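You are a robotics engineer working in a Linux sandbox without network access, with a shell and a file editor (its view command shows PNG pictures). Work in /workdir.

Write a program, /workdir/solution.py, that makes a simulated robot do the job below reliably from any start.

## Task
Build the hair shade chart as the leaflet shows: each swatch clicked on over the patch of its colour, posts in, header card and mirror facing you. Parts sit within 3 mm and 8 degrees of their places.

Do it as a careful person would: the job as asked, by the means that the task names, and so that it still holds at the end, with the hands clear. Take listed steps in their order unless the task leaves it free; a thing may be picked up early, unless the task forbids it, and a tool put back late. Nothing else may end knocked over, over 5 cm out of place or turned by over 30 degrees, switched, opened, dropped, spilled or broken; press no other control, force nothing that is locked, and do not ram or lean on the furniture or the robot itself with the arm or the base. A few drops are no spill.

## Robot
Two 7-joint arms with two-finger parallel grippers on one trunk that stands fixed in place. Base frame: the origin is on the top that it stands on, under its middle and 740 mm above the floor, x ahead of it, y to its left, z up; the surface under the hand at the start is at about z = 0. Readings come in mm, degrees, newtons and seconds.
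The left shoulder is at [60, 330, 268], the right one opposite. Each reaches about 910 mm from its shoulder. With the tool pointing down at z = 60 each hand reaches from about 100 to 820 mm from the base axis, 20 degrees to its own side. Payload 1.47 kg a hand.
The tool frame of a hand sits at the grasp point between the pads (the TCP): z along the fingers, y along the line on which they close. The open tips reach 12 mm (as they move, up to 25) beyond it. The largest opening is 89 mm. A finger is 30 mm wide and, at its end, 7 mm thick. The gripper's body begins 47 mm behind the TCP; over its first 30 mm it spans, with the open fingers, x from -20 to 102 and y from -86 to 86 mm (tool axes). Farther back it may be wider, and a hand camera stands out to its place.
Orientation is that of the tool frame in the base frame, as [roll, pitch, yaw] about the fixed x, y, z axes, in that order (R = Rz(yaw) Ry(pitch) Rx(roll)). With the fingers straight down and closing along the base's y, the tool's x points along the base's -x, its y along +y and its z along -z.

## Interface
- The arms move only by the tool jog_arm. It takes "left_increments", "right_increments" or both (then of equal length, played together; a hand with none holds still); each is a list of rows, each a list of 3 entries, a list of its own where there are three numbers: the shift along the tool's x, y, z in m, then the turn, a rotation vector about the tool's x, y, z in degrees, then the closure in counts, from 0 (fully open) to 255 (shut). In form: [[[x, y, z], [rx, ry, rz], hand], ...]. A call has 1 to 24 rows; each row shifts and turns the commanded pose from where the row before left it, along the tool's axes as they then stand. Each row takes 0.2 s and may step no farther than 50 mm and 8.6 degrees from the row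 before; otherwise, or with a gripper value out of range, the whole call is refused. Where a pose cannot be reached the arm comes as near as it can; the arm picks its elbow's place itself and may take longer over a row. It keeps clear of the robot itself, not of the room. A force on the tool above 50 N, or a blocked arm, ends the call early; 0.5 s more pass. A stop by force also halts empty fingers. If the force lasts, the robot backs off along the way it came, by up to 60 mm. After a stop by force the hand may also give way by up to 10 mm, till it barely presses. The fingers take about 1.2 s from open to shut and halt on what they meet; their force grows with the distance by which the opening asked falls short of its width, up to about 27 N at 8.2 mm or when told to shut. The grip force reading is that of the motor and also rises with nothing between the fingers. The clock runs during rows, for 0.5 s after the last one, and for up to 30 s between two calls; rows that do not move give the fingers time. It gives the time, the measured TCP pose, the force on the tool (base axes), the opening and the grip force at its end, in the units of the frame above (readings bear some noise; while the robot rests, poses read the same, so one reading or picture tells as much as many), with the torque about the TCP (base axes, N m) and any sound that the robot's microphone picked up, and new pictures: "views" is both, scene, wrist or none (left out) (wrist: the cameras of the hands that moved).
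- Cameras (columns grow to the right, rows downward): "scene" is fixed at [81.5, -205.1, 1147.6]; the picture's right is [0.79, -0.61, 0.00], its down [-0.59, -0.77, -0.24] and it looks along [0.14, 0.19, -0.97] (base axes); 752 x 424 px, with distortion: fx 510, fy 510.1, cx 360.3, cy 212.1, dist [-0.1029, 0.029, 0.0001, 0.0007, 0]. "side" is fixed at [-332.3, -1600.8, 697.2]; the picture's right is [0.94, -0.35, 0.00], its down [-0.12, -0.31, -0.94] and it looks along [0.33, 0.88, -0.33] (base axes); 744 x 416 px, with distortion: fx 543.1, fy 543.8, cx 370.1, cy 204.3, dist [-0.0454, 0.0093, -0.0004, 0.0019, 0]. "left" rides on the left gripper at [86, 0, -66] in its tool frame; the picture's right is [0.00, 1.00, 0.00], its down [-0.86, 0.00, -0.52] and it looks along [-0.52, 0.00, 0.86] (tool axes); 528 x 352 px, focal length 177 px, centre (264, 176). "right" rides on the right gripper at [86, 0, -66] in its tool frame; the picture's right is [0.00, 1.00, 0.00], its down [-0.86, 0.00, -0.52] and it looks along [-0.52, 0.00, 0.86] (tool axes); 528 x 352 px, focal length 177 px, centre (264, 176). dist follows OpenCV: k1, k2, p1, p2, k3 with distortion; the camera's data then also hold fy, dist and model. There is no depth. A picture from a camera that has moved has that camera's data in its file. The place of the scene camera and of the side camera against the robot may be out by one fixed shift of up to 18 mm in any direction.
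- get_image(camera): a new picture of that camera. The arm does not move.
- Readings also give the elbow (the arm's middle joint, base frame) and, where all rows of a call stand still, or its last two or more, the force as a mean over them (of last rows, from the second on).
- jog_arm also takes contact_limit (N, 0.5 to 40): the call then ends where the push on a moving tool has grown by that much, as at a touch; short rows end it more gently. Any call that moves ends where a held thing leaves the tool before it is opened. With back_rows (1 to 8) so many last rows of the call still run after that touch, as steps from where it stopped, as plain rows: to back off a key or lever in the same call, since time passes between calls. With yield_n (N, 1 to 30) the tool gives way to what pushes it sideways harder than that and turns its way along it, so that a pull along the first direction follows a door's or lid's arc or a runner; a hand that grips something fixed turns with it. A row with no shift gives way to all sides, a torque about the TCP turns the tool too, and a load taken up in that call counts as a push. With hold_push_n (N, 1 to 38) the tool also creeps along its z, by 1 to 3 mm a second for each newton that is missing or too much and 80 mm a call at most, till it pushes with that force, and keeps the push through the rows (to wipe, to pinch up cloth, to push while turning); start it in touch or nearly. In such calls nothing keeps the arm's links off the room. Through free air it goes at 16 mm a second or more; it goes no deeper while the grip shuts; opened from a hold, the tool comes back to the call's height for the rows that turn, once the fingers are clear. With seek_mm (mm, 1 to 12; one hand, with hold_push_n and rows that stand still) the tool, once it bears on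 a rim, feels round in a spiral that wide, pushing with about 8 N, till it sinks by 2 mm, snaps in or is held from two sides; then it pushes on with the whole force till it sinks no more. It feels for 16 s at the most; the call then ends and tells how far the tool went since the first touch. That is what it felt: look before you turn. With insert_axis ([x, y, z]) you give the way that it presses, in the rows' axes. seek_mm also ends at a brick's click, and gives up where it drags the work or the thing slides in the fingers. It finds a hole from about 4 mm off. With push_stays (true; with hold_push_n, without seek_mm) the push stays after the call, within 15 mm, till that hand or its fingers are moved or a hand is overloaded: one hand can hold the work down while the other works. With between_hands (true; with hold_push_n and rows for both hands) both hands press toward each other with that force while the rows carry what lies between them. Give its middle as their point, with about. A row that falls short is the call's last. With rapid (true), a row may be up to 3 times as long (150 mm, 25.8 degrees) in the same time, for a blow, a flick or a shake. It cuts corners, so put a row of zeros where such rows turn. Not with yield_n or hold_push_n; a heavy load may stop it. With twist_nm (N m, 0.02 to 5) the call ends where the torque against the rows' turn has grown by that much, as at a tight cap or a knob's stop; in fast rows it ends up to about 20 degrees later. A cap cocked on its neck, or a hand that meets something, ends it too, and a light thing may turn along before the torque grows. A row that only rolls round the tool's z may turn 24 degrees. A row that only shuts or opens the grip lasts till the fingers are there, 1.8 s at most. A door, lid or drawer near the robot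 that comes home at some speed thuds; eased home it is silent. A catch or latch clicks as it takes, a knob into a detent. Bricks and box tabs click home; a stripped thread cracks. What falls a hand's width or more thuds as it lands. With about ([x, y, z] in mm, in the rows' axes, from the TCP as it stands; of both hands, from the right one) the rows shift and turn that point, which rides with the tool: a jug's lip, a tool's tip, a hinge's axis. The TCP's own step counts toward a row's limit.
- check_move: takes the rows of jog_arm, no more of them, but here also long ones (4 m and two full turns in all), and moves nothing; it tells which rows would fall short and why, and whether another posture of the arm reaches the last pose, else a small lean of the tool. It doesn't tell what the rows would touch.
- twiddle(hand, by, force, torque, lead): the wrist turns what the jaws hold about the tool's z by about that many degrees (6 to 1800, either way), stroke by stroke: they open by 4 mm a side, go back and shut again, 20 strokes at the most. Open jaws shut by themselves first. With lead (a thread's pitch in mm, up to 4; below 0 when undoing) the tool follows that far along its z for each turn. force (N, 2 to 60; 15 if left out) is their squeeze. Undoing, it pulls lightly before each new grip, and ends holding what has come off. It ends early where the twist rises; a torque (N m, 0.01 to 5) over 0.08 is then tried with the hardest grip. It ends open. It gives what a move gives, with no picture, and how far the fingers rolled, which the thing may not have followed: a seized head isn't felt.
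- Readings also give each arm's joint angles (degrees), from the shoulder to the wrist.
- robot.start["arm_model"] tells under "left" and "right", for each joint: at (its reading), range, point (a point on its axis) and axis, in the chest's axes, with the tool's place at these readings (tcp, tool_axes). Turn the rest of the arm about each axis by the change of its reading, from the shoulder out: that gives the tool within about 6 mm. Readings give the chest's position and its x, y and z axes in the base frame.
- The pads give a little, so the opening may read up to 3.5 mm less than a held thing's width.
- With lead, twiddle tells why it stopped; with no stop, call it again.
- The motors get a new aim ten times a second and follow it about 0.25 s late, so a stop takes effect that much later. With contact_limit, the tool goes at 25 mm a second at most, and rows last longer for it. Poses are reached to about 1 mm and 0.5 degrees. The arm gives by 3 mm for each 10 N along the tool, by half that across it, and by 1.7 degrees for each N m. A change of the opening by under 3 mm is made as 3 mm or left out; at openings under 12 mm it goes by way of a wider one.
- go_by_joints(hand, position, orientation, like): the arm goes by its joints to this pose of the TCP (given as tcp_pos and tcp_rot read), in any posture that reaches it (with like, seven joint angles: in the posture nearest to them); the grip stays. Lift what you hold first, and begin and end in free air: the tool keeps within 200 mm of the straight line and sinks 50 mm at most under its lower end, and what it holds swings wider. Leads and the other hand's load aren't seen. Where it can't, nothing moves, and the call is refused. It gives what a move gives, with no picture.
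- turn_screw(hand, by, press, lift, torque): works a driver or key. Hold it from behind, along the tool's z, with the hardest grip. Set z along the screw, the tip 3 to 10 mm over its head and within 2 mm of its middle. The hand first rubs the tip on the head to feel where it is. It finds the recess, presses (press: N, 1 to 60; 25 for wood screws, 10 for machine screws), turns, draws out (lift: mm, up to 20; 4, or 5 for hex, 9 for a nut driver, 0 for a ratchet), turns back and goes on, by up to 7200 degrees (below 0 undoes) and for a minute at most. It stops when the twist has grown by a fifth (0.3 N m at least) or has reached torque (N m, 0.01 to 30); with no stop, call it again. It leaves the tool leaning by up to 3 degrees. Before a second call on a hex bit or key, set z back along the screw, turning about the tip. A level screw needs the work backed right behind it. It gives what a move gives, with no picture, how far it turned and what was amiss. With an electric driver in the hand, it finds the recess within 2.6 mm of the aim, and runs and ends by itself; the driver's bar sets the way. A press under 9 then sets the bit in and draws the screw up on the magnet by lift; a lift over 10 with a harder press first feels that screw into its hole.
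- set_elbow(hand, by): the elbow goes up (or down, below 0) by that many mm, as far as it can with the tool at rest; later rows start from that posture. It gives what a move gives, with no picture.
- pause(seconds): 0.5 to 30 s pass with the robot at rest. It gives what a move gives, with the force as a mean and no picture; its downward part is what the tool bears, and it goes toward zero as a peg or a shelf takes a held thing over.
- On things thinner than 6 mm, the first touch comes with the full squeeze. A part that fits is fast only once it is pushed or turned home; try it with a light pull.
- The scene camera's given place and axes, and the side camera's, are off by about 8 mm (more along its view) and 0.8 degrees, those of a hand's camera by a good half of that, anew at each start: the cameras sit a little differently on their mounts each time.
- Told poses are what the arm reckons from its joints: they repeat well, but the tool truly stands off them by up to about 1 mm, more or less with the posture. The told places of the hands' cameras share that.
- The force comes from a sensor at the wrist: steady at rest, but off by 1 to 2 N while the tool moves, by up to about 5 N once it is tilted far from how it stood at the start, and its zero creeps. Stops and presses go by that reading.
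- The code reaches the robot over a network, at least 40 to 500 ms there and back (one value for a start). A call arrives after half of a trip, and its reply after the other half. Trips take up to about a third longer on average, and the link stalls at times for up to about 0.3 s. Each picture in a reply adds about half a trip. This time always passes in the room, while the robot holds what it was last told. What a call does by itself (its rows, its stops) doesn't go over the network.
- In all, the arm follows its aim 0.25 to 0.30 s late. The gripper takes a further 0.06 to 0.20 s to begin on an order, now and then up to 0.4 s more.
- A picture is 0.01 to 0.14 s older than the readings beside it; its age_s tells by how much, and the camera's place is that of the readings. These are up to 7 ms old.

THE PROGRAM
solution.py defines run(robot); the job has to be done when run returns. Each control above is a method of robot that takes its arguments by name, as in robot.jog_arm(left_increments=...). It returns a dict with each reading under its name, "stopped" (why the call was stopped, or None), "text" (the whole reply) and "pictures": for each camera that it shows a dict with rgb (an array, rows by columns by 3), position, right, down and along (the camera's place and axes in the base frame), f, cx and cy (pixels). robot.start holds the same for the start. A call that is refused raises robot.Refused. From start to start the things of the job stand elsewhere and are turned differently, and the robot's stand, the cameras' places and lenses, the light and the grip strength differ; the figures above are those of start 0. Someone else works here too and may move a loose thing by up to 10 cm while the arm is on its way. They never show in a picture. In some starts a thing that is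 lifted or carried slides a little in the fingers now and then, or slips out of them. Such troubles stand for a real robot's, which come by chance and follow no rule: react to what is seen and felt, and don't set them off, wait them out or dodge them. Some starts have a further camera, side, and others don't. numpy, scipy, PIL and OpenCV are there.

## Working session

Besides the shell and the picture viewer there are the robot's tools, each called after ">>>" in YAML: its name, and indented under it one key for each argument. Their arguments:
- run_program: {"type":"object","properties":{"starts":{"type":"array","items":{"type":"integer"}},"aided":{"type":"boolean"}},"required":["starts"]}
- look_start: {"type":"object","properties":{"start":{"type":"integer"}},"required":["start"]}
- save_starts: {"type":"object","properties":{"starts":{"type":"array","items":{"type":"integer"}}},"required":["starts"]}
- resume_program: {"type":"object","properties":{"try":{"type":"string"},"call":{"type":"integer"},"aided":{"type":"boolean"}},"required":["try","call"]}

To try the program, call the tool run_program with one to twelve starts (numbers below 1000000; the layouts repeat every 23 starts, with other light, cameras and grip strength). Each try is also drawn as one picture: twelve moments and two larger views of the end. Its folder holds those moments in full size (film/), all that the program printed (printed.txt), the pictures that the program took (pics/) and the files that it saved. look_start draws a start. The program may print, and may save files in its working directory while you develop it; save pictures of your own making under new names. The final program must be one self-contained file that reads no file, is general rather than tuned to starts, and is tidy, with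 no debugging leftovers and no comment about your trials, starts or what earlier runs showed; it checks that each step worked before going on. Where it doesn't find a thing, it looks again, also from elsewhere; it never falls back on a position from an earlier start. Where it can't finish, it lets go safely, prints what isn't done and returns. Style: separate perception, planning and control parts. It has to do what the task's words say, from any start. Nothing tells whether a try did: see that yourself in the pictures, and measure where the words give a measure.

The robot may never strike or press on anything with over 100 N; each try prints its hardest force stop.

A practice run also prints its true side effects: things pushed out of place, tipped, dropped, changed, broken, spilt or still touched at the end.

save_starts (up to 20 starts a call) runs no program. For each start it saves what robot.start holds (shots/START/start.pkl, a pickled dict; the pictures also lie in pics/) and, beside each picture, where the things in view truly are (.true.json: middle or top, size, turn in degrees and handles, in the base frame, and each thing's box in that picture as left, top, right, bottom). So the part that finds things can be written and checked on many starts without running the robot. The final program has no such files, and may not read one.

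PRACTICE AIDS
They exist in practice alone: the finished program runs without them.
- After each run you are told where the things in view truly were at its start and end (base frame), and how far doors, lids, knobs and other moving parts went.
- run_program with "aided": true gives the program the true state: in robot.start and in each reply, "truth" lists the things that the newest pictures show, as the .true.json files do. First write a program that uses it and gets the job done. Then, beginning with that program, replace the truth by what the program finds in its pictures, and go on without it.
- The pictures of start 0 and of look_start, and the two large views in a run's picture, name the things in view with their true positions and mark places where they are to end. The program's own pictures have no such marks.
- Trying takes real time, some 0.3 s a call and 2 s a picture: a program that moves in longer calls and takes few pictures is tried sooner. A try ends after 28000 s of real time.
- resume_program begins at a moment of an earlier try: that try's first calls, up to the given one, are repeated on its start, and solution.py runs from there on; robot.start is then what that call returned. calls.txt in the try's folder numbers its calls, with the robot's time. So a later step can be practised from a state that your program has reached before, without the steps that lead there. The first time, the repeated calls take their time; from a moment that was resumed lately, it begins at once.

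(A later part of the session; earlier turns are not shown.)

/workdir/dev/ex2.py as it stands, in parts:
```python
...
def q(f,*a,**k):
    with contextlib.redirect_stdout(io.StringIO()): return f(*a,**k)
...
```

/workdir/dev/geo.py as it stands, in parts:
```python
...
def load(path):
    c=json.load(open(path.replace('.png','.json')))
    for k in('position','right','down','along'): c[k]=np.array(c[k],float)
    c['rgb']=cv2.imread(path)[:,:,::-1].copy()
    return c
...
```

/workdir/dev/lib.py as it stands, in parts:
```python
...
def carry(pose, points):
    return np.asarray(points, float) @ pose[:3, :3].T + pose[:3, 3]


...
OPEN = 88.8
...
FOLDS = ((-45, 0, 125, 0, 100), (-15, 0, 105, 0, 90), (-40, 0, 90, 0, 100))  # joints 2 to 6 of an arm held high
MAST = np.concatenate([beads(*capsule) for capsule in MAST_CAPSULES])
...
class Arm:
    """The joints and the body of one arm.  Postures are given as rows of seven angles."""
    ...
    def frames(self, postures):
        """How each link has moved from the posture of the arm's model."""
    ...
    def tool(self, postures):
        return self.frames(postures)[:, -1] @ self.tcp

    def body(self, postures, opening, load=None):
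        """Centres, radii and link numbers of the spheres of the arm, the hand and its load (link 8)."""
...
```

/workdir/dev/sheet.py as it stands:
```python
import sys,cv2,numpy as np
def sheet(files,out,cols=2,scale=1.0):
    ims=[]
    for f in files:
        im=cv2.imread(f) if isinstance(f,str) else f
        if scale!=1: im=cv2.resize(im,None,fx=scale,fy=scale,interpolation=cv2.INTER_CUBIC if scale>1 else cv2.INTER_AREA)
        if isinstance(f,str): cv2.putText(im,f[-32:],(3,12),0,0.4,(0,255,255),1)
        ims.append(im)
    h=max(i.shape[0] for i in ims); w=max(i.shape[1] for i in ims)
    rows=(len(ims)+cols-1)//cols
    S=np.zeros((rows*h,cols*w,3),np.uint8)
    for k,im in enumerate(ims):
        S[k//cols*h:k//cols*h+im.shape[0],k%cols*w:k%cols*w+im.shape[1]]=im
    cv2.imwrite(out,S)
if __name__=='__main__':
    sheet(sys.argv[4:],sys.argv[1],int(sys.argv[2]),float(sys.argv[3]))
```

```bash
cd /workdir && cat > dev/t_joints.py <<'E'
from tlib import *
data,start=pickle.load(open(sys.argv[1],'rb'))
np.set_printoptions(suppress=True,precision=0,linewidth=220)
arms={s:Arm(s,start) for s in ('left','right')}
print(arms['right'].limits.T)
rows=[]
for side,q0,like,got,oth,ok in data:
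    a=arms[side]; dv=got-like if ok is True else np.full(7,np.nan)
    c,r,l=a.body(like[None],OPEN); c=c[0]
    el=c[l==3][-1]
    mast=(cdist(c[l>=2],MAST[:,:3])-MAST[:,3]-r[l>=2,None]).min()
    rows.append((np.nan_to_num(np.abs(dv).max(),nan=999),side,like,dv,el,mast,q0))
print(np.histogram([r[0] for r in rows],[0,1,2,4,8,15,25,40,60,100,400,1000]))
for r in sorted(rows,key=lambda r:-r[0])[:70]: print(r[1][0],r[2],r[3],'elbow',r[4],'mast',round(r[5]),'from',r[6])
E
python3 dev/t_joints.py runs/038_start0/joints.pkl
```

```text
[[-175. -116. -175.   -3. -175.  -95. -175.]
 [ 175.  118.  175.  181.  175.  178.  175.]]
(array([181, 123,  90,  21,   3,   1,   7,   2,   8,   3,   1]), array([   0,    1,    2,    4,    8,   15,   25,   40,   60,  100,  400, 1000]))
l [ 28. -64.  30.  59. -35.  75. -34.] [nan nan nan nan nan nan nan] elbow [-185.  404.  423.] mast 165 from [ 11. -35.  -7.  86.  -0.  88.  26.]
r [-49. -57.  -3.  99. -34.  95.  -4.] [ -49.   36.    1.  -43. -142. -190.  150.] elbow [ -62. -151.  474.] mast 75 from [-12. -23.   7. 109.  17.  89.  31.]
l [ 23. -33.  18. 114.  22.  35.  -1.] [ 120.   15.  -77.  -45.  111.  -97. -138.] elbow [-72. 338. 536.] mast 198 from [  0. -42.  -0.  99.   2.  82.  59.]
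r [-24. -57.   6. 129. -44.  58.  30.] [ -89.    4.   15.  -31.  -92. -125.  111.] elbow [-126. -209.  468.] mast 128 from [-10. -47.  -3. 105.  -6. 105. -59.]
r [ 93. -62.  -7. 109.  35.  72.  20.] [-98.  12.   1.  -5.  66.  68. -22.] elbow [  48. -565.  452.] mast 84 from [ 16. -27.   3. 110.  67.  86.  18.]
r [ -4. -60.   4.  51.  12. 103.  51.] [ 47.  30.  72.  -4. -95.  25.  32.] elbow [-166. -279.  457.] mast 103 from [ 46. -19.  27.  63.  10.  74.  15.]
r [-30. -59.  15. 111. -12.  64. -54.] [ 86.  11. -14.  -6. -61.  43.  37.] elbow [-117. -180.  457.] mast 99 from [-46. -16.  24.  92.  30. 101.  50.]
l [-75. -59. -10.  98.  41. 101.  23.] [-83.  15.  -2.  -6.  50.  54. -24.] elbow [ 23. 112. 469.] mast 48 from [-18. -40.  19. 118.  19.  92. -19.]
l [ 24. -48.  15. 106. -15. 101.  35.] [ 77.   5. -23.  -5. -30.  26.  38.] elbow [-131.  369.  495.] mast 162 from [-16.  -4.  14.  85.  32.  91.  21.]
r [-129.  -48.   41.   66.    3.   57.   -0.] [ 51.  33.  17.  -4. -76.  23.  28.] elbow [ 233. -208.  480.] mast 239 from [-80. -31.   7.  66.  15.  89. -41.]
l [  6. -62.   6.  69.   0. 112.  26.] [ 66.  27.  42.  -7. -66.  30.  44.] elbow [-179.  321.  447.] mast 167 from [ 8. -5. -4. 80.  5. 99. 41.]
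r [ 70. -61.  16. 111.   3. 119. -25.] [ 61.  10. -12.  -1. -18.   5.  45.] elbow [ -60. -539.  446.] mast 111 from [ 66. -35. -10. 109.   5. 124. -49.]
l [-144.  -51.   16.  106.  -23.   98.    5.] [ 54.   8. -13.  -5. -25.  22.  26.] elbow [249. 246. 484.] mast 261 from [-137.  -25.  -11.  117.    5.  149.  -18.]
l [ 24. -55. -32. 123.  31.  78. -38.] [-43.  16.  16.  -4.  23.  22. -20.] elbow [-126.  416.  486.] mast 198 from [-45. -30.  13. 107.   6. 126. -51.]
l [-54. -47.  45. 122. -55. 119. -11.] [ 35.  17. -16.  -3.  -9.  22.  13.] elbow [-14. 132. 480.] mast 80 from [-66. -53.  -4.  85. -16. 105.  42.]
r [ 10. -65.  17.  74.  -1.  91.  29.] [ 27.  12.  17.  -2. -33.   8.  20.] elbow [-193. -331.  427.] mast 68 from [ 15. -39.  -8.  91.  15.  93.  30.]
l [-48. -39.  32. 111. -18.  62.  27.] [ 30.   9. -15.  -2. -20.   9.  14.] elbow [-12. 173. 512.] mast 120 from [ -8. -37.  -2.  91.  10. 109.  -2.]
l [  9. -59. -20.  95.  12. 133. -36.] [-27.   8.  -0.  -2.   5.   6. -24.] elbow [-159.  355.  471.] mast 199 from [ 12. -31.  -6. 114. -45.  78.  91.]
r [ 47. -54.  19. 129. -33.  76.  35.] [ 26.   6. -10.  -2. -14.  13.  13.] elbow [-118. -456.  472.] mast 115 from [ 90. -45. -19. 105.   6. 118. -16.]
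r [-10. -53.  17.  83.  10. 128.   4.] [ 25.   6.   2.   1. -11.  -2.  20.] elbow [-140. -251.  476.] mast 99 from [ 58.  10. -22.  72.  -4.  98.  27.]
r [ 46. -66.   9.  71.  25. 126. -17.] [ 25.   6.  16.   2. -20.  -6.  21.] elbow [-139. -483.  430.] mast 163 from [ 52. -44. -13. 105.  14. 115. -27.]
l [  8. -55. -22. 106.  12. 102.   1.] [-24.   7.   4.  -1.  13.   6. -16.] elbow [-146.  348.  484.] mast 199 from [ 34. -19.  26. 114.   0.  96. -80.]
l [-99. -58.  54. 100.   2. 106. -17.] [ 12.  14.   3.  -0. -11.   1.  13.] elbow [157.  97. 429.] mast 157 from [-27. -53.  21. 112.  23.  97.  60.]
l [-45. -62. -37.  99.  25. 103. -13.] [-11.   8.  -2.  -1.   9.   6.  -9.] elbow [-108.  173.  459.] mast 91 from [-15. -47.  16.  98.  28.  79.  56.]
l [-17.  -1.  29.  91.  11.  87.  41.] [ 10.   0. -10.  -0.  -0.   0.  -0.] elbow [ 99. 288. 561.] mast 213 from [-21. -12.   0. 102.  45. 105.  62.]
l [-150.  -33.   -6.   90.   31.  125.    9.] [ 6. -1. -3.  1. -2. -2.  3.] elbow [171. 294. 543.] mast 200 from [-158.  -44.  -12.   92.   90.  156.   -1.]
l [-22.  -4.  20.  84.  33.  91.  21.] [ 6. -0. -6.  0. -0. -0.  0.] elbow [ 95. 295. 563.] mast 218 from [ 26. -11.   6. 100. -11.  79. -38.]
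r [ 21. -55.  32. 115.   1. 107.  81.] [ 5.  3. -1. -0. -3.  0.  4.] elbow [-168. -362.  459.] mast 78 from [  6. -46. -21. 104. -15.  97.  39.]
l [ 81. -13. -20.  85. -24.  77. 102.] [-5.  1.  4. -0.  2. -0. -1.] elbow [ 48. 339. 567.] mast 242 from [ 72. -35.  47.  62. -65. 142.  70.]
l [-52.  -6.  23.  89.   6. 102. -27.] [-5. -0.  4.  0.  1.  0. -1.] elbow [100. 304. 563.] mast 252 from [-63. -10.  26.  76.  -8. 132. -35.]
r [ 58.  -3. -44. 101. -13.  79. -43.] [-5.  0.  5. -0.  0.  0. -0.] elbow [  94. -302.  564.] mast 217 from [ 46.   6. -21.  87. -12.  71.  39.]
r [ 86. -33.  -5.  92. -45. 106. -37.] [-5.  0.  2.  0.  2. -2. -2.] elbow [  27. -444.  542.] mast 172 from [  7. -20.   1. 101. -36. 119.  38.]
r [ 68.   1.  -8.  91. -17. 100. -13.] [-4.  0.  4. -0.  0.  0. -0.] elbow [  61. -267.  560.] mast 227 from [ 53. -44.   4. 123.  -4. 104.  28.]
r [-93. -33.   6.  70. -93.  -7. 118.] [ 4.  0. -1.  1.  0.  2. -4.] elbow [ 101. -214.  540.] mast 171 from [ -98.  -21.   -3.   56. -176.  -95.  145.]
l [ 66. -38. -28.  99.  -3. 118.  34.] [-4.  1.  2.  0.  1. -0. -2.] elbow [  5. 451. 536.] mast 225 from [ 39. -44.   9.  98. -22.  74.  -6.]
l [-109.  -42.   24.  118.   -2.  148.  -25.] [ 4.  1. -2. -0.  1.  0.  4.] elbow [162. 185. 509.] mast 182 from [-133.  -48.  -16.   85.   -6.   90.   42.]
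r [-97. -65.  16. 120. -13. 120. -37.] [ 4.  1. -1. -0. -1.  1.  3.] elbow [131. -90. 432.] mast 84 from [-44. -51.  15. 129. -10. 142. -41.]
l [ 76. -50.  -6. 132.  -5. 118.  58.] [-4.  0.  2. -0.  1. -0. -3.] elbow [ -9. 509. 497.] mast 198 from [ 10.  -9.   6. 108. -21. 104. -20.]
l [-141.  -24.   -8.  117.    5.  149.  -20.] [ 4. -0. -3. -0.  1. -0.  2.] elbow [129. 303. 558.] mast 220 from [-128.  -59.  -10.  135.  -18.   98.  -78.]
l [ 52. -25. -29. 119. -25. 129.  88.] [-4.  1.  3.  0.  0. -1. -2.] elbow [ 15. 386. 558.] mast 212 from [-24. -30.  11.  87. -21.  79. -32.]
r [-86. -41.   4.  96.  -1. 113. -42.] [ 4.  0. -1. -0. -2.  0.  2.] elbow [  84. -173.  522.] mast 131 from [-124.  -63.  -17.  124.    5.  126.  -22.]
r [-82. -34.   5.  53.  19.  90. -66.] [ 4.  0.  1. -0. -4. -0.  2.] elbow [  76. -204.  539.] mast 142 from [-54. -46.  -9. 111. -15. 106. -57.]
r [-128.  -62.  -16.  124.    5.  126.  -26.] [ 4. -1. -1.  0. -0. -0.  4.] elbow [ 216. -157.  456.] mast 157 from [-77. -50.  -4. 106.  -5. 109. -20.]
r [-106.  -49.  -24.   94.   15.  126.  -33.] [ 4. -1. -0.  0. -1. -1.  3.] elbow [ 115. -158.  507.] mast 101 from [-80. -54.  38. 126.  18.  82. -21.]
r [ 88. -58. -15.  80. -15. 115.  37.] [-4.  1. -1. -0.  3. -1. -3.] elbow [  37. -546.  473.] mast 250 from [ 55. -42. -28. 125. -18. 107.   3.]
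l [-62. -19.  37.  95.  41.  75.  11.] [ 4.  1. -3.  0. -2. -1.  1.] elbow [ 74. 239. 552.] mast 227 from [  2. -42. -12. 122.  -5. 113. -47.]
r [-134.  -24.  -14.   79.   -6.   79.   35.] [ 4. -0. -2. -1. -2.  1.  1.] elbow [ 120. -292.  559.] mast 192 from [-47. -32. -54.  45. -10. 123.   5.]
r [ 70. -27. -43.  92.  -5. 118.   2.] [-4.  2.  2.  0.  1. -0. -2.] elbow [  44. -412.  555.] mast 229 from [ 40. -32.  37. 111.  20. 124. -18.]
r [ 52. -62.  17.  88. -32.  52.  74.] [ 3.  1.  1. -0. -4.  1.  2.] elbow [-122. -492.  441.] mast 160 from [132. -51.   4. 110. -14. 124.  20.]
r [ 83.  -8. -35.  85.  12.  84.   3.] [-4.  1.  3. -0.  1.  0. -1.] elbow [  68. -314.  567.] mast 245 from [ 67. -19. -18.  96.  11. 121. -29.]
l [ 79. -21. -34. 112.  16. 107.  24.] [-4.  1.  3.  0.  1.  0. -1.] elbow [ 54. 381. 563.] mast 240 from [ 37. -48.   2.  91.  11. 115. -34.]
r [-138.  -56.   -9.  103.    0.   86.   -1.] [ 4. -1. -0.  0. -3. -0.  3.] elbow [ 230. -204.  479.] mast 146 from [-56. -60. -15. 113.  -7. 113. -12.]
r [ 61.  10. -26.  73.  -3.  98.  26.] [-3. -0.  4. -0. -1.  0.  1.] elbow [ 109. -231.  546.] mast 220 from [ -5. -51.  -6. 105. 101. 139.  -2.]
r [ 59. -43. -29. 124. -19. 108.   5.] [-4.  1.  2.  0.  1. -1. -2.] elbow [ -20. -462.  524.] mast 218 from [  5. -27.  30.  96.   8. 100. -45.]
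r [ 76. -15. -51. 103. -20.  75. -15.] [-4.  1.  2. -0.  2. -0. -1.] elbow [  77. -354.  566.] mast 236 from [ 79.  -8. -32.  84.  13.  84.   3.]
l [-88. -45. -16.  62.  11. 112. -25.] [-4.  1. -1. -0.  3.  1. -2.] elbow [ 68. 162. 515.] mast 60 from [-40. -38.   1.  77. -11. 110. -20.]
r [ 94. -46. -20. 105.   5. 118. -14.] [-4.  1.  1. -0.  1.  0. -3.] elbow [  61. -500.  514.] mast 212 from [ 49. -43.   2. 115.  12. 118.  12.]
r [ 51. -42. -29. 130.   0. 111.  38.] [-4.  1.  2. -0.  1.  0. -2.] elbow [ -36. -449.  525.] mast 211 from [ 33. -29. -27. 120.   5. 129. -33.]
r [-80. -47.  13.  82.   6.  96. -34.] [ 3.  1.  0. -0. -3. -0.  2.] elbow [  67. -141.  500.] mast 113 from [ 14. -37. -22.  94.  35.  98. -27.]
l [120. -12. -45.  63.  81.  21. -62.] [-3.  1.  2.  0.  2.  1. -0.] elbow [ 76. 327. 567.] mast 239 from [ 143.  -18.  -59.   69.  133.  -62. -138.]
l [ 81. -22.  -8.  85.   4. 123.  -2.] [-3.  0.  2. -0.  1.  0. -1.] elbow [ 29. 385. 560.] mast 168 from [-18. -31.  17. 109. -38.  71.  41.]
l [ 73.  -9. -21. 102.  14.  74. -11.] [-3.  0.  3. -0.  1.  0. -0.] elbow [ 54. 318. 567.] mast 232 from [ 10. -23.   9.  93. -35. 108. -24.]
r [-14. -61.  24. 101. -32. 131.  92.] [ 3.  1.  0. -0. -1.  2.  3.] elbow [-161. -224.  440.] mast 92 from [ 63. -35.  15.  77.  -3. 110.  38.]
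l [ 69. -27. -16. 110. -17.  75.  20.] [-3.  0.  2. -0.  2. -0. -1.] elbow [ 17. 400. 556.] mast 228 from [  1. -22. -20.  95.  14.  89.   9.]
r [ 62. -18. -13. 108. -28.  82.  27.] [-3.  0.  3. -0.  1. -0. -1.] elbow [  28. -353.  564.] mast 221 from [-15. -28.  45. 105.  -1. 111.  -7.]
r [ 63. -24. -25. 108.  34. 106.  47.] [-3.  1.  2. -0.  1.  1. -1.] elbow [  27. -383.  561.] mast 222 from [ 70. -27. -20.  86.  14. 106. -21.]
l [-67. -10.  29.  76.  -7. 132. -36.] [ 3.  0. -3.  0. -0.  0.  1.] elbow [ 99. 291. 562.] mast 256 from [-90. -40.  15.  74. -27. 107. -37.]
r [-80. -50.  -4. 106.  -4. 109. -22.] [ 3. -0. -1.  0. -1.  0.  2.] elbow [  53. -140.  499.] mast 85 from [-32. -37.   9.  89. -13.  92. -18.]
r [ 65. -48.   4. 107. -25.  76.  -3.] [-3. -0.  1.  0.  2. -1. -2.] elbow [ -48. -483.  501.] mast 168 from [ -4. -24.   2. 123. -11.  88. 118.]
l [-16. -28.  32. 105.  14.  88. -89.] [ 3.  1. -2. -0. -2. -0.  1.] elbow [-36. 248. 539.] mast 181 from [ 77. -25.  -8. 116.   6. 102. -85.]
```

```bash
cd /workdir && cat > dev/t_joints2.py <<'E'
from tlib import *
data,start=pickle.load(open(sys.argv[1],'rb'))
np.set_printoptions(suppress=True,precision=0,linewidth=220)
arms={s:Arm(s,start) for s in ('left','right')}
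def feats(a,q):
    F=a.frames(q[None])[0]; pts=np.array([carry(F[j],a.points[j]) for j in range(7)])
    ang=np.radians(a.sense*q[0])
    out=[]
    for j in (4,5,6):
        d=pts[j]-a.foot; out.append(d[0]*np.cos(ang)+d[1]*np.sin(ang)); 
    out.append(np.linalg.norm((pts[5]-a.foot)[:2]))
    return np.array(out)
rows=[]
for side,q0,like,got,oth,ok in data:
    a=arms[side]; dv=got-like if ok is True else np.full(7,np.nan)
    rows.append((np.nan_to_num(np.abs(dv).max(),nan=999),feats(a,like),like,feats(a,got),feats(a,q0),np.abs(like-q0).max()))
for r in sorted(rows,key=lambda r:r[1][3])[:75]: print(round(r[0]),r[1],r[2],'got',r[3],'from',r[4],round(r[5]))
print([ (round(r[0]),r[1]) for r in rows if r[0]>8 and r[1][3]>80])
for f in FOLDS: print(f,feats(arms['left'],np.r_[0,f,0.]))
E
python3 dev/t_joints2.py runs/038_start0/joints.pkl
```

```text
0 [-13. -13. 104.  15.] [ 16. -54.  -1. 100.   4. 101.  -3.] got [-13. -13. 103.  15.] from [118. 118. 234. 122.] 68
0 [-12. -12.  93.  17.] [ 38. -49.   2.  91.  11. 115. -34.] got [-11. -11.  94.  17.] from [208. 208. 287. 225.] 29
1 [-19. -19. 103.  19.] [-23. -64.  -1. 115. -13.  71.  39.] got [-18. -18. 103.  19.] from [-26. -26.  92. 109.] 55
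1 [ 21.  21. 117.  23.] [-59. -54.   1. 106.  10. 113. -19.] got [ 22.  22. 118.  24.] from [-33. -33.  66. 171.] 43
2 [ 22.  22. 135.  23.] [-42. -37.   1.  77. -10. 110. -20.] got [ 21.  21. 134.  22.] from [150. 150. 248. 196.] 46
2 [ 23.  23. 136.  26.] [-47. -47.   2.  95.  27.  92.   2.] got [ 23.  23. 137.  25.] from [214. 214. 328. 214.] 50
0 [ -7.  -7. 100.  27.] [  3. -44.  -4.  84.   5. 118.  13.] got [-8. -8. 99. 27.] from [195. 195. 290. 204.] 43
2 [ -2.  -2. 106.  30.] [ 55. -35.   5.  69. -28.  69. -70.] got [ -3.  -3. 105.  31.] from [338. 338. 413. 367.] 101
0 [-30. -30.  82.  30.] [-64. -52.  -0.  93. -26.  98.   9.] got [-31. -31.  81.  31.] from [ 48.  48. 153. 119.] 43
1 [-26. -26.  93.  35.] [ -6. -56.  -3. 102.  -9.  96. -13.] got [-25. -25.  93.  34.] from [ 33.  33. 140. 271.] 73
1 [ 30.  30. 147.  36.] [ 25. -40.  -3.  82. -16.  95. -15.] got [ 30.  30. 148.  36.] from [242. 242. 271. 247.] 57
1 [-37. -37.  81.  39.] [-27. -53.  -1.  94.  -4. 103. -14.] got [-38. -38.  80.  40.] from [ 29.  29. 127. 180.] 29
1 [-41. -41.  79.  42.] [-54. -46.   1.  80. -16.  96.   8.] got [-39. -39.  81.  40.] from [296. 296. 365. 328.] 33
1 [-17. -17. 104.  43.] [-10. -47.   6.  87.   4.  97. -12.] got [-16. -16. 105.  43.] from [130. 130. 242. 196.] 49
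2 [ 39.  39. 107.  47.] [ 23. -52.   4. 107. -24. 127.  -8.] got [ 37.  37. 106.  46.] from [ 88.  88. 209. 101.] 40
2 [ 24.  24. 140.  48.] [-81. -31.   7.  67.  17.  88. -42.] got [ 27.  27. 144.  49.] from [-47. -47.  74. 100.] 15
190 [-43. -43.  64.  48.] [-49. -57.  -3.  99. -34.  95.  -4.] got [ 79.  79. 105.  81.] from [267. 267. 347. 272.] 51
3 [-48. -48.  54.  49.] [-91. -49.   1.  85.  39. 100. -64.] got [-49. -49.  51.  49.] from [202. 202. 310. 205.] 99
4 [31. 31. 79. 50.] [-93. -33.   6.  70. -93.  -7. 118.] got [38. 38. 89. 52.] from [ 79.  79. 105.  81.] 87
1 [ 48.  48. 136.  51.] [-62. -54.  -2. 113. -12. 112.  42.] got [ 48.  48. 136.  52.] from [142. 142. 132. 205.] 63
2 [-19. -19. 100.  56.] [-120.  -44.    8.   82.   12.   92.   42.] got [-15. -15. 104.  54.] from [143. 143. 258. 174.] 24
0 [ 23.  23. 145.  57.] [-80. -38.   8.  79. -12.  95.  21.] got [ 23.  23. 145.  56.] from [126. 126. 238. 176.] 54
2 [ 58.  58. 173.  59.] [ 30. -31.  -2.  71. -22.  72.  16.] got [ 59.  59. 174.  60.] from [ 48.  48. 136.  52.] 91
1 [-10. -10. 111.  60.] [ 25. -52.  -8.  97.  12.  94.   8.] got [ -8.  -8. 112.  59.] from [ 38.  38. 141. 182.] 44
0 [ 53.  53. 174.  61.] [  1. -45.  -4.  98.  -9.  84. -19.] got [ 53.  53. 174.  61.] from [491. 491. 585. 492.] 65
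3 [ 55.  55. 152.  61.] [-80. -50.  -4. 106.  -4. 109. -22.] got [ 52.  52. 149.  61.] from [ 84.  84. 204. 104.] 48
98 [-40. -40.  75.  64.] [ 93. -62.  -7. 109.  35.  72.  20.] got [34. 34.  9. 55.] from [242. 242. 324. 243.] 77
2 [ 59.  59. 179.  65.] [ 51. -42.   4.  92.  -1.  92.  31.] got [ 58.  58. 177.  65.] from [-93. -93.   4. 156.] 62
1 [  3.   3. 120.  65.] [ -2. -44. -10.  86. -15.  89.   3.] got [  7.   7. 124.  62.] from [-182. -182.  -78.  249.] 38
1 [ 45.  45. 166.  66.] [ 16. -45.  -7.  96.   0.  88.   9.] got [ 46.  46. 167.  67.] from [168. 168. 247. 171.] 40
2 [  2.   2. 119.  67.] [-95. -37. -11.  74.  -9.  82. -33.] got [ -1.  -1. 116.  67.] from [-15. -15. 104.  54.] 76
1 [-59. -59.  58.  67.] [ 56. -31.   7.  52.  -2.  89. -27.] got [-59. -59.  58.  67.] from [125. 125. 243. 125.] 44
2 [ -9.  -9. 105.  67.] [-70. -43. -10.  83.  19. 110.  15.] got [ -7.  -7. 107.  66.] from [ 87.  87. 148.  90.] 67
4 [-18. -18. 104.  68.] [-138.  -56.   -9.  103.    0.   86.   -1.] got [-23. -23.  99.  72.] from [ -5.  -5.  90. 102.] 81
2 [-23. -23.  87.  70.] [ -7. -48.  10.  88.  -6. 115. -63.] got [-22. -22.  88.  68.] from [207. 207. 276. 305.] 75
1 [ 6.  6. 79. 71.] [-90. -39.  11.  78. -51.  36. 104.] got [ 6.  6. 79. 70.] from [38. 38. 89. 52.] 42
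1 [-28. -28.  71.  74.] [-54. -41. -11.  75.  -9.  60.  31.] got [-29. -29.  69.  75.] from [-49. -49.  74. 194.] 56
2 [-20. -20. 103.  74.] [ 60. -45.  11.  83. -10.  94. -24.] got [-21. -21. 102.  75.] from [246. 246. 345. 261.] 74
1 [ 70.  70. 170.  74.] [ -9. -47.  -3. 105.  -7. 105. -58.] got [ 72.  72. 172.  74.] from [157. 157. 252. 158.] 14
0 [-71. -71.  40.  74.] [-20. -46.  -3.  77. -11.  75.  21.] got [-71. -71.  41.  74.] from [-25. -25.  93.  34.] 35
3 [ 71.  71. 191.  77.] [ 65. -48.   4. 107. -25.  76.  -3.] got [ 71.  71. 192.  79.] from [276. 276. 342. 276.] 121
0 [-58. -58.  65.  78.] [ 23. -48.   8.  81.  -7. 100. -18.] got [-59. -59.  64.  79.] from [-224. -224. -112.  229.] 45
3 [ 65.  65. 179.  79.] [-42. -31.   7.  72.  20.  92. -38.] got [ 68.  68. 183.  79.] from [ 94.  94. 216. 179.] 92
4 [-79. -79.  30.  82.] [-82. -34.   5.  53.  19.  90. -66.] got [-76. -76.  35.  82.] from [100. 100. 185. 119.] 58
1 [-72. -72.  14.  84.] [ 60. -58.   6.  95.  -3. 136. -15.] got [-75. -75.  12.  86.] from [214. 214. 326. 238.] 69
2 [ 81.  81. 175.  84.] [ 33. -44.  -3. 101. -23. 106. -24.] got [ 82.  82. 176.  83.] from [-29. -29.  69.  75.] 86
1 [-81. -81.  35.  85.] [-67. -52.  -4.  85. -16. 105.  42.] got [-81. -81.  35.  85.] from [ 81.  81. 203. 137.] 76
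4 [ 81.  81. 176.  86.] [-86. -41.   4.  96.  -1. 113. -42.] got [ 82.  82. 177.  84.] from [ 15.  15.  82. 114.] 38
0 [ 15.  15. 122.  86.] [ -6. -47.  12.  94. -10. 111.  39.] got [ 16.  16. 123.  87.] from [-158. -158.  -44.  191.] 90
2 [-86. -86.  22.  87.] [-39. -57.   2.  92.  34.  93.   5.] got [-84. -84.  26.  85.] from [-118. -118.    5.  182.] 23
0 [ -4.  -4. 118.  88.] [ 53. -50.  13.  97. -16.  92.  26.] got [ -3.  -3. 118.  89.] from [237. 237. 213. 294.] 60
0 [ 43.  43. 153.  89.] [ 31. -54. -11. 113.  27.  95.  24.] got [ 42.  42. 152.  88.] from [119. 119. 214. 264.] 56
1 [ 71.  71. 190.  90.] [ 16. -39.  -8.  91.  15.  93.  30.] got [ 73.  73. 191.  89.] from [ 69.  69. 145. 175.] 47
1 [ 88.  88. 202.  90.] [ -2. -28.  -3.  72.  25.  67. -99.] got [ 88.  88. 203.  91.] from [196. 196. 240. 198.] 89
0 [-74. -74.  47.  90.] [-17. -52.   8.  86.   2. 104.  33.] got [-73. -73.  47.  90.] from [-275. -275. -199.  275.] 37
1 [ 90.  90. 211.  90.] [  1. -42.  -1. 100.   1.  82.  60.] got [ 91.  91. 211.  91.] from [116. 116. 232. 153.] 53
3 [-63. -63.  37.  90.] [-130.  -56.    9.   95.  -22.  123.   47.] got [-60. -60.  38.  89.] from [-44. -44.  30. 113.] 94
125 [ 83.  83. 204.  91.] [-24. -57.   6. 129. -44.  58.  30.] got [-33. -33. -11. 144.] from [ 72.  72. 172.  74.] 89
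1 [ 69.  69. 191.  91.] [ 41. -43.   9.  98. -23.  74.  -5.] got [ 67.  67. 190.  92.] from [305. 305. 361. 356.] 98
1 [-74. -74.  49.  92.] [-38. -42.   9.  70. -12. 107. -21.] got [-72. -72.  50.  91.] from [-23. -23.  99.  72.] 96
2 [ 26.  26. 120.  93.] [ 88. -61.  13. 121.  -2. 108. -11.] got [ 23.  23. 117.  94.] from [151. 151. 245. 151.] 41
2 [ 51.  51. 160.  93.] [-16. -45.  11.  99. -12. 104. -54.] got [ 53.  53. 162.  91.] from [-43. -43.  75. 209.] 39
2 [ 86.  86. 160.  93.] [-65. -63.  -6. 143.  10. 102. -24.] got [ 83.  83. 159.  93.] from [-185. -185.  -75.  256.] 57
0 [ 75.  75. 182.  93.] [-28. -41.   8.  95. -12. 104. -20.] got [ 75.  75. 182.  92.] from [-61. -61.  29. 123.] 31
1 [-90. -90.  23.  94.] [ 18. -43.  -5.  68.  -5.  81.  30.] got [-89. -89.  24.  94.] from [-13. -13.  59. 294.] 99
2 [ 82.  82. 188.  94.] [ 65. -46.   7. 107.  12.  96.  27.] got [ 79.  79. 184.  95.] from [-59. -59.  64.  79.] 45
0 [ 93.  93. 208.  95.] [ 90. -48.  -3. 114.  19.  83.  67.] got [ 95.  95. 209.  97.] from [116. 116. 176. 286.] 67
1 [-27. -27.  73.  95.] [ 51. -52. -13.  95. -27. 103.   3.] got [-25. -25.  76.  94.] from [133. 133. 217. 145.] 73
1 [ 95.  95. 195.  95.] [ -9. -37.  -2.  91.  10. 110.  -3.] got [ 94.  94. 194.  95.] from [  6.   6. 112. 178.] 56
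83 [-67. -67.  39.  97.] [-75. -59. -10.  98.  41. 101.  23.] got [38. 38. 11. 89.] from [151. 151. 233. 199.] 57
0 [-20. -20.  95.  97.] [ 27. -49.  14.  92.  -6. 107. -34.] got [-19. -19.  95.  95.] from [-240. -240. -123.  283.] 44
1 [-59. -59.  40.  98.] [ 38. -30.  17.  51.  20.  88. -20.] got [-58. -58.  41.  97.] from [ 42.  42. 152.  88.] 62
2 [ 94.  94. 172.  98.] [  9. -59.   4. 138. -19. 101.  52.] got [ 94.  94. 173.  98.] from [-59. -59.  58.  67.] 86
0 [ 97.  97. 212.  98.] [ 13. -51.  -2. 119.   1.  81. 108.] got [ 97.  97. 212.  98.] from [197. 197. 310. 257.] 84
1 [ 97.  97. 192.  98.] [ 27. -45.   2. 108.  37.  96. -15.] got [ 99.  99. 194. 100.] from [ -3.  -3. 118.  89.] 53
[(26, array([ 92.,  92., 210., 153.])), (76, array([-200., -200., -146.,  296.])), (33, array([-275., -275., -168.,  295.])), (25, array([-110., -110.,   -9.,  156.])), (86, array([ -7.,  -7., 113., 104.])), (61, array([-28., -28.,  65., 112.])), (95, array([-357., -357., -258.,  358.])), (25, array([-295., -295., -187.,  300.])), (125, array([ 83.,  83., 204.,  91.])), (999, array([-365., -365., -311.,  395.])), (138, array([195., 195., 312., 232.])), (35, array([ 57.,  57., 145., 275.])), (30, array([108., 108., 226., 238.])), (83, array([-67., -67.,  39.,  97.])), (54, array([ 28.,  28., 142., 114.])), (10, array([341., 341., 402., 391.])), (66, array([-276., -276., -155.,  278.])), (27, array([-95., -95.,   0., 167.])), (24, array([-10., -10., 104., 148.])), (43, array([ 44.,  44., 166., 210.])), (77, array([ 57.,  57., 164., 121.])), (11, array([-129., -129.,   -6.,  274.])), (14, array([-139., -139.,  -30.,  356.]))]
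(-45, 0, 125, 0, 100) [154. 154. 230. 154.]
(-15, 0, 105, 0, 90) [317. 317. 393. 317.]
(-40, 0, 90, 0, 100) [ 64.  64. 179.  64.]
```

```bash
cd /workdir && cat > dev/t_joints3.py <<'E'
from tlib import *
data,start=pickle.load(open(sys.argv[1],'rb'))
np.set_printoptions(suppress=True,precision=0,linewidth=220)
arms={s:Arm(s,start) for s in ('left','right')}
D=np.array([np.abs(g-l).max() if ok is True else 999 for s,q,l,g,o,ok in data]); Lk=np.array([d[2] for d in data]); Q=np.array([d[1] for d in data])
for lo in range(-70,30,5):
    m=(Lk[:,1]>=lo)&(Lk[:,1]<lo+5)
    if m.any(): print(lo,m.sum(),(D[m]>8).sum(),(D[m]>20).sum())
# length of the self-motion from like to got, and distance profile
def manifold(a,q,step=2.0,n=400):
    out=[]
    for sgn in (1,-1):
        p=q.copy(); T=a.tool(q[None])[0]; prev=None; pts=[]
        for _ in range(n):
            for k in range(3):
                F=a.frames(p[None]); tool=F[0,-1]@a.tcp
                ax=(F[0,:7,:3,:3]@a.axes[:,:,None])[...,0]; pt=(F[0,:7,:3,:3]@a.points[:,:,None])[...,0]+F[0,:7,:3,3]
                J=np.c_[np.cross(ax,tool[:3,3]-pt),250*ax].T
                if k==0:
                    nv=np.linalg.svd(J)[2][-1]; nv=nv*(sgn if prev is None else np.sign(nv@prev)); prev=nv; p=p+step*nv
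                else:
                    e=np.r_[T[:3,3]-tool[:3,3],125*np.cross(tool[:3,:3],T[:3,:3],axis=0).sum(1)]
                    p=p+np.degrees(np.linalg.pinv(J)@e)
            pts.append(p)
        out.append(np.array(pts))
    return np.r_[out[1][::-1],[q],out[0]]
for i in np.argsort(-D)[:23]:
    s,q0,l,g,o,ok=data[i]
    M=manifold(arms[s],l,n=150); j=np.linalg.norm(M-g,axis=1).argmin(); k=np.linalg.norm(M-q0,axis=1).argmin()
    dl=np.linalg.norm(M-l,axis=1)
    print(round(D[i]),l,'got at',(j-150)*2,'off',round(np.linalg.norm(M[j]-g)),'nearest to start at',(k-150)*2,'slope',np.gradient(dl)[j].round(1)*10,'J2 range',M[:,1].min().round(),M[:,1].max().round(),'J2 got',g[1].round(), 'step',np.abs(l-q0).max().round())
E
python3 dev/t_joints3.py runs/038_start0/joints.pkl
```

```text
-70 3 2 2
-65 20 6 5
-60 31 7 6
-55 43 4 4
-50 52 3 3
-45 55 0 0
-40 40 1 1
-35 49 1 1
-30 35 0 0
-25 37 0 0
-20 30 0 0
-15 15 0 0
-10 16 0 0
-5 8 1 0
0 1 0 0
5 1 0 0
10 2 0 0
15 2 0 0
999 [ 28. -64.  30.  59. -35.  75. -34.] got at -26 off 87 nearest to start at -26 slope -20.0 J2 range -71.0 -10.0 J2 got -35.0 step 60.0
190 [-49. -57.  -3.  99. -34.  95.  -4.] got at 16 off 289 nearest to start at 12 slope 20.0 J2 range -57.0 -51.0 J2 got -21.0 step 51.0
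138 [ 23. -33.  18. 114.  22.  35.  -1.] got at -4 off 251 nearest to start at 28 slope -20.0 J2 range -91.0 -30.0 J2 got -18.0 step 60.0
125 [-24. -57.   6. 129. -44.  58.  30.] got at -6 off 213 nearest to start at -56 slope -20.0 J2 range -93.0 -56.0 J2 got -54.0 step 89.0
98 [ 93. -62.  -7. 109.  35.  72.  20.] got at -140 off 0 nearest to start at -82 slope -19.0 J2 range -70.0 -50.0 J2 got -51.0 step 77.0
95 [ -4. -60.   4.  51.  12. 103.  51.] got at 140 off 2 nearest to start at 26 slope 19.0 J2 range -60.0 -9.0 J2 got -30.0 step 50.0
86 [-30. -59.  15. 111. -12.  64. -54.] got at 124 off 1 nearest to start at 22 slope 19.0 J2 range -76.0 -47.0 J2 got -48.0 step 103.0
83 [-75. -59. -10.  98.  41. 101.  23.] got at -116 off 1 nearest to start at 36 slope -19.0 J2 range -66.0 -41.0 J2 got -44.0 step 57.0
77 [ 24. -48.  15. 106. -15. 101.  35.] got at 98 off 0 nearest to start at -46 slope 20.0 J2 range -77.0 -42.0 J2 got -43.0 step 48.0
76 [-129.  -48.   41.   66.    3.   57.   -0.] got at 106 off 1 nearest to start at -10 slope 18.0 J2 range -64.0 -5.0 J2 got -15.0 step 50.0
66 [  6. -62.   6.  69.   0. 112.  26.] got at 120 off 1 nearest to start at 6 slope 19.0 J2 range -63.0 -7.0 J2 got -35.0 step 58.0
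61 [ 70. -61.  16. 111.   3. 119. -25.] got at 80 off 0 nearest to start at -12 slope 20.0 J2 range -79.0 -51.0 J2 got -51.0 step 26.0
54 [-144.  -51.   16.  106.  -23.   98.    5.] got at 72 off 1 nearest to start at 2 slope 20.0 J2 range -77.0 -43.0 J2 got -43.0 step 50.0
43 [ 24. -55. -32. 123.  31.  78. -38.] got at -62 off 0 nearest to start at -92 slope -20.0 J2 range -105.0 -36.0 J2 got -39.0 step 69.0
35 [-54. -47.  45. 122. -55. 119. -11.] got at 52 off 1 nearest to start at 0 slope 19.0 J2 range -120.0 -24.0 J2 got -30.0 step 53.0
33 [ 10. -65.  17.  74.  -1.  91.  29.] got at 52 off 0 nearest to start at -14 slope 20.0 J2 range -69.0 -8.0 J2 got -54.0 step 26.0
30 [-48. -39.  32. 111. -18.  62.  27.] got at 44 off 1 nearest to start at 34 slope 20.0 J2 range -94.0 -29.0 J2 got -31.0 step 47.0
27 [  9. -59. -20.  95.  12. 133. -36.] got at -38 off 0 nearest to start at 94 slope -20.0 J2 range -74.0 -37.0 J2 got -50.0 step 126.0
26 [ 47. -54.  19. 129. -33.  76.  35.] got at 36 off 1 nearest to start at 30 slope 20.0 J2 range -103.0 -47.0 J2 got -48.0 step 52.0
25 [-10. -53.  17.  83.  10. 128.   4.] got at 34 off 1 nearest to start at 82 slope 20.0 J2 range -61.0 -34.0 J2 got -47.0 step 68.0
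25 [ 46. -66.   9.  71.  25. 126. -17.] got at 42 off 0 nearest to start at 2 slope 20.0 J2 range -66.0 -11.0 J2 got -59.0 step 34.0
24 [  8. -55. -22. 106.  12. 102.   1.] got at -34 off 1 nearest to start at -24 slope -20.0 J2 range -80.0 -40.0 J2 got -48.0 step 81.0
14 [-99. -58.  54. 100.   2. 106. -17.] got at 26 off 1 nearest to start at 110 slope 20.0 J2 range -100.0 -11.0 J2 got -44.0 step 77.0
```

```bash
cd /workdir && cat dev/t_moves.py dev/t_plan.py dev/cases.py; grep -c "no clear way" runs/03[0-6]*/log.txt | grep -v ":0"
```

```text
"""all motions of a job on the kinematic fake: counts refusals of the planner"""
from t_plan import *
import random
for s in map(int,sys.argv[1:]) if sys.argv[1:] else range(23):
    f,w,rig=setup(s); b=w.board.pose; t=time.time(); look=Lookout(rig,w); fit=Fitter(rig,w,look); random.seed(s)
    for h in rig.hands.values(): h.feel(shift(z=max(0,330-h.pose[2,3]))@h.pose)
    by=lambda n:[t for t in w.things if t.name==n]
    jobs=[(by(n)[0],[b@shift(*p,BOARD_TOP)]) for n,p in zip(names,PEGS) if by(n)]
    jobs+=[(t,[b@shift(*p,SOCKET_FLOOR)@turn(z=a) for a in (0,180)]) for t,p in zip(by('post'),POST_SOCKETS)]
    jobs+=[(by('card')[0],[b@shift(0,100,41.5)]),(by('mirror')[0],[b@shift(*MIRROR_SOCKET,SOCKET_FLOOR)])]
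    out=[]; moves=0
    def put(arm,q): rig.take(f.put(arm.side,q)); rig.hands[arm].aim=rig.hands[arm].pose
    def width(arm,x): f.d=dict(f.d); f.d[arm.side+'_gripper_width']=x; rig.take(f.d)
    for part,goals in jobs:
        for leg in range(3):
            if random.random()<.15:
                n=len(look.look_at(part.pose[:3,3]*[1,1,0]+grid((-70,0,70),(-70,0,70),[10]),3,distances=(280,350)))
                if n<3: out.append(f'{part.name}:LOOK{n}')
            tr=Errand(rig.planner,part).plan(goals)
            if tr is None: out.append(f'{part.name}:NONE{part.pose[:2,3].round()}/{heading(part.pose):.0f}'); break
            done=any(tr.goal is g for g in goals); arm=tr.arm; n0=f.n
            try:
                step='pick'; width(arm,tr.grip.opening); rig.bring(arm,*tr.pick.postures[::2],room=100)
                if rig.planner.room(arm,tr.pick.postures,[rig.planner.other(arm).posture]).min()<28: out.append(f'{part.name}:TIGHTPICK')
                if tr.grip.width:
                    put(arm,tr.pick.postures[-1]); width(arm,tr.grip.width); w.things.remove(part); arm.load=load_of(part.solid,inverse(tr.grip.tool))
                    step='place'; rig.bring(arm,*tr.place.postures[::-2])
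                    if rig.planner.room(arm,tr.place.postures,[rig.planner.other(arm).posture]).min()<28: out.append(f'{part.name}:TIGHTPLACE')
                    moves+=f.n-n0
                    if done and (part.solid is CARD or random.random()<.2):
                        fit.hand,fit.part=rig.hands[arm],part; part.pose=shift(z=LIFTS[part.solid])@tr.goal
                        width(rig.planner.other(arm),OPEN)
                        if not fit.post_watcher(): out.append(f'{part.name}:NOWATCH')
            except Trouble as e:
                P=rig.planner; goal=tr.pick.postures[0] if step=='pick' else tr.place.postures[-1]
                out.append(f'\n  {part.name}:TROUBLE-{step} {e} at {arm.posture.round()} goal {goal.round()} {arm.tool(goal[None])[0,:3,3].round()} other {P.other(arm).posture.round()} clear {P.clearance(arm,np.linspace(arm.posture,goal,9),arm.opening,arm.load).round()} alone {P.clearance(arm,goal[None],arm.opening,arm.load,alone=True)}\n')
            if part not in w.things: w.things.append(part)
            arm.load=None; put(arm,tr.place.postures[0]); width(arm,tr.grip.release)
            if tr.cost>14 or not done or leg: out.append(f'{part.name}{"" if done else ">"}:{"" if tr.grip.width else "DRAG"}{arm.side[0]}{tr.cost:.0f}')
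            part.pose=tr.goal
            if done: break
        part.pose=goals[0]
    print(s,moves,' '.join(out),f'{time.time()-t:.0f}s',flush=True)
from tlib import *
import lib
from fake import Fake
names='black brown gold silver purple red orange pink'.split()
def setup(s):
    f=Fake(s,lib); w=World(); rig=Rig(f,w)
    P=[rig.picture(f.start['pictures']['scene'])]+[rig.picture(f.start['pictures'][h.side],h) for h in rig.hands.values()]
    for p in P: w.widen(p)
    T=truth(s); D=dict(T)
    for n,pose in T:
        solid={'post':POST,'mirror':MIRROR,'card':CARD,'leaflet':LEAFLET,'carton':Solid(Piece(block(150,120,(0,90))))}.get(n,SWATCH)
        w.things.append(Thing(n,solid,pose))
    w.things.append(Thing('rack',RACK,D['card']@shift(z=-4)))
    a=Area(w,P,w.things,8)
    yaw=-135 if s in (2,5) else -90
    sc,b=a.search(BOARD,[10],[yaw],1)[0]
    w.board=Thing('board',BOARD,b); w.things.append(w.board); w.floor=0
    return f,w,rig
if __name__=='__main__':
  for s in map(int,sys.argv[1:]) if sys.argv[1:] else range(23):
    f,w,rig=setup(s); b=w.board.pose; t=time.time()
    by=lambda n:[t for t in w.things if t.name==n]
    jobs=[(by(n)[0],[b@shift(*p,BOARD_TOP)]) for n,p in zip(names,PEGS) if by(n)]
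    jobs+=[(t,[b@shift(*p,SOCKET_FLOOR)@turn(z=a) for a in (0,180)]) for t,p in zip(by('post'),POST_SOCKETS)]
    jobs+=[(by('card')[0],[b@shift(0,100,30)]),(by('mirror')[0],[b@shift(*MIRROR_SOCKET,SOCKET_FLOOR)])]
    out=[]
    for part,goals in jobs:
        for leg in range(3):
            tr=Errand(rig.planner,part).plan(goals)
            if tr is None: out.append(f'{part.name}:NONE{part.pose[:2,3].round()}/{heading(part.pose):.0f}'); break
            done=any(tr.goal is g for g in goals)
            if tr.cost>14 or not done or leg: out.append(f'{part.name}{"" if done else ">"+str(tr.goal[:2,3].round())}:{"" if tr.grip.width else "DRAG"}{tr.arm.side[0]}{tr.cost:.0f}(g{tr.grip.cost:.0f} p{tr.pick.cost:.0f} q{tr.place.cost:.0f})')
            part.pose=tr.goal
            if done: break
        part.pose=goals[0]
    print(s,len(jobs),' '.join(out),f'{time.time()-t:.1f}s')
from tlib import *
import lib
def unpack(t):
    name,solid,pose,colour,fitted=t
    return Thing(name,getattr(lib,solid) if isinstance(solid,str) else Solid(Piece(solid,None)),pose,colour,None,fitted)
NAMES='black brown gold silver purple red orange pink'.split()
def cases(pattern='023_*'):
    for d in sorted(glob.glob(f'/workdir/runs/{pattern}')):
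        A=pickle.load(open(d+'/pictures.pkl','rb'))
        for i,c in enumerate(pickle.load(open(d+'/cases.pkl','rb'))):
            w=World(); w.things=[unpack(t) for t in c['things']]; w.board=w.things[0]; w.outline=c['outline']; w.floor=0
            w.table_sides=ConvexHull(w.outline).equations; w.walls=ConvexHull(np.r_[w.outline,[(-450,-560),(-450,560)]]).equations
            lost=unpack(c['lost']); key=NAMES[int(lost.name[-1])-1] if lost.solid is SWATCH else lost.name
            T=sorted([t for t in c['truth'] if key in t['name']],key=lambda t:(t['centre'][2]>45)*200+np.linalg.norm(np.array(t['centre'][:2])-lost.pose[:2,3]))
            yield dict(id=d.split('start')[1]+'.'+str(i),world=w,lost=lost,key=key,true=T[0] if T else None,args=[A[n] for n in c['pictures']],parts=[unpack(t) for t in c['parts']],goals=c['goals'],survey=A[:16])
def crop(p,things,centre,half=55,S=3,out=200):
    u,v=(p.project(np.array([centre]))[0]+.5)*S; r=int(half*1.3*p.lens[0,0]/np.linalg.norm(p.eye-centre)*S)
    return cv2.resize(cv2.getRectSubPix(draw(p,things,S),(2*r,2*r),(float(u),float(v))),(out,out),interpolation=cv2.INTER_AREA)
def grid_image(ims,cols,path):
    ims=ims+[ims[0]*0]*(-len(ims)%cols)
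    cv2.imwrite(path,np.vstack([np.hstack(ims[i:i+cols]) for i in range(0,len(ims),cols)]))
ALL=[]
def _one(a): return a[0](ALL[a[1]])
def each(f,ids=None):
    from multiprocessing import Pool
    cv2.setNumThreads(1)
    ALL[:]=[c for c in cases() if not ids or c['id'] in ids or c['key'] in ids]
    with Pool(2) as pool: yield from pool.imap(_one,[(f,i) for i in range(len(ALL))])
runs/030_start122/log.txt:3
runs/030_start123/log.txt:2
runs/030_start124/log.txt:3
runs/030_start131/log.txt:2
runs/032_start120/log.txt:1
runs/032_start132/log.txt:1
runs/032_start133/log.txt:1
runs/033_start100/log.txt:1
runs/033_start101/log.txt:1
runs/033_start104/log.txt:1
runs/033_start106/log.txt:1
runs/033_start111/log.txt:1
runs/034_start100/log.txt:2
runs/034_start101/log.txt:1
runs/034_start104/log.txt:2
runs/034_start105/log.txt:1
runs/034_start110/log.txt:2
runs/035_start106/log.txt:1
runs/036_start137/log.txt:1
runs/036_start138/log.txt:2
runs/036_start143/log.txt:6
runs/036_start145/log.txt:4
```

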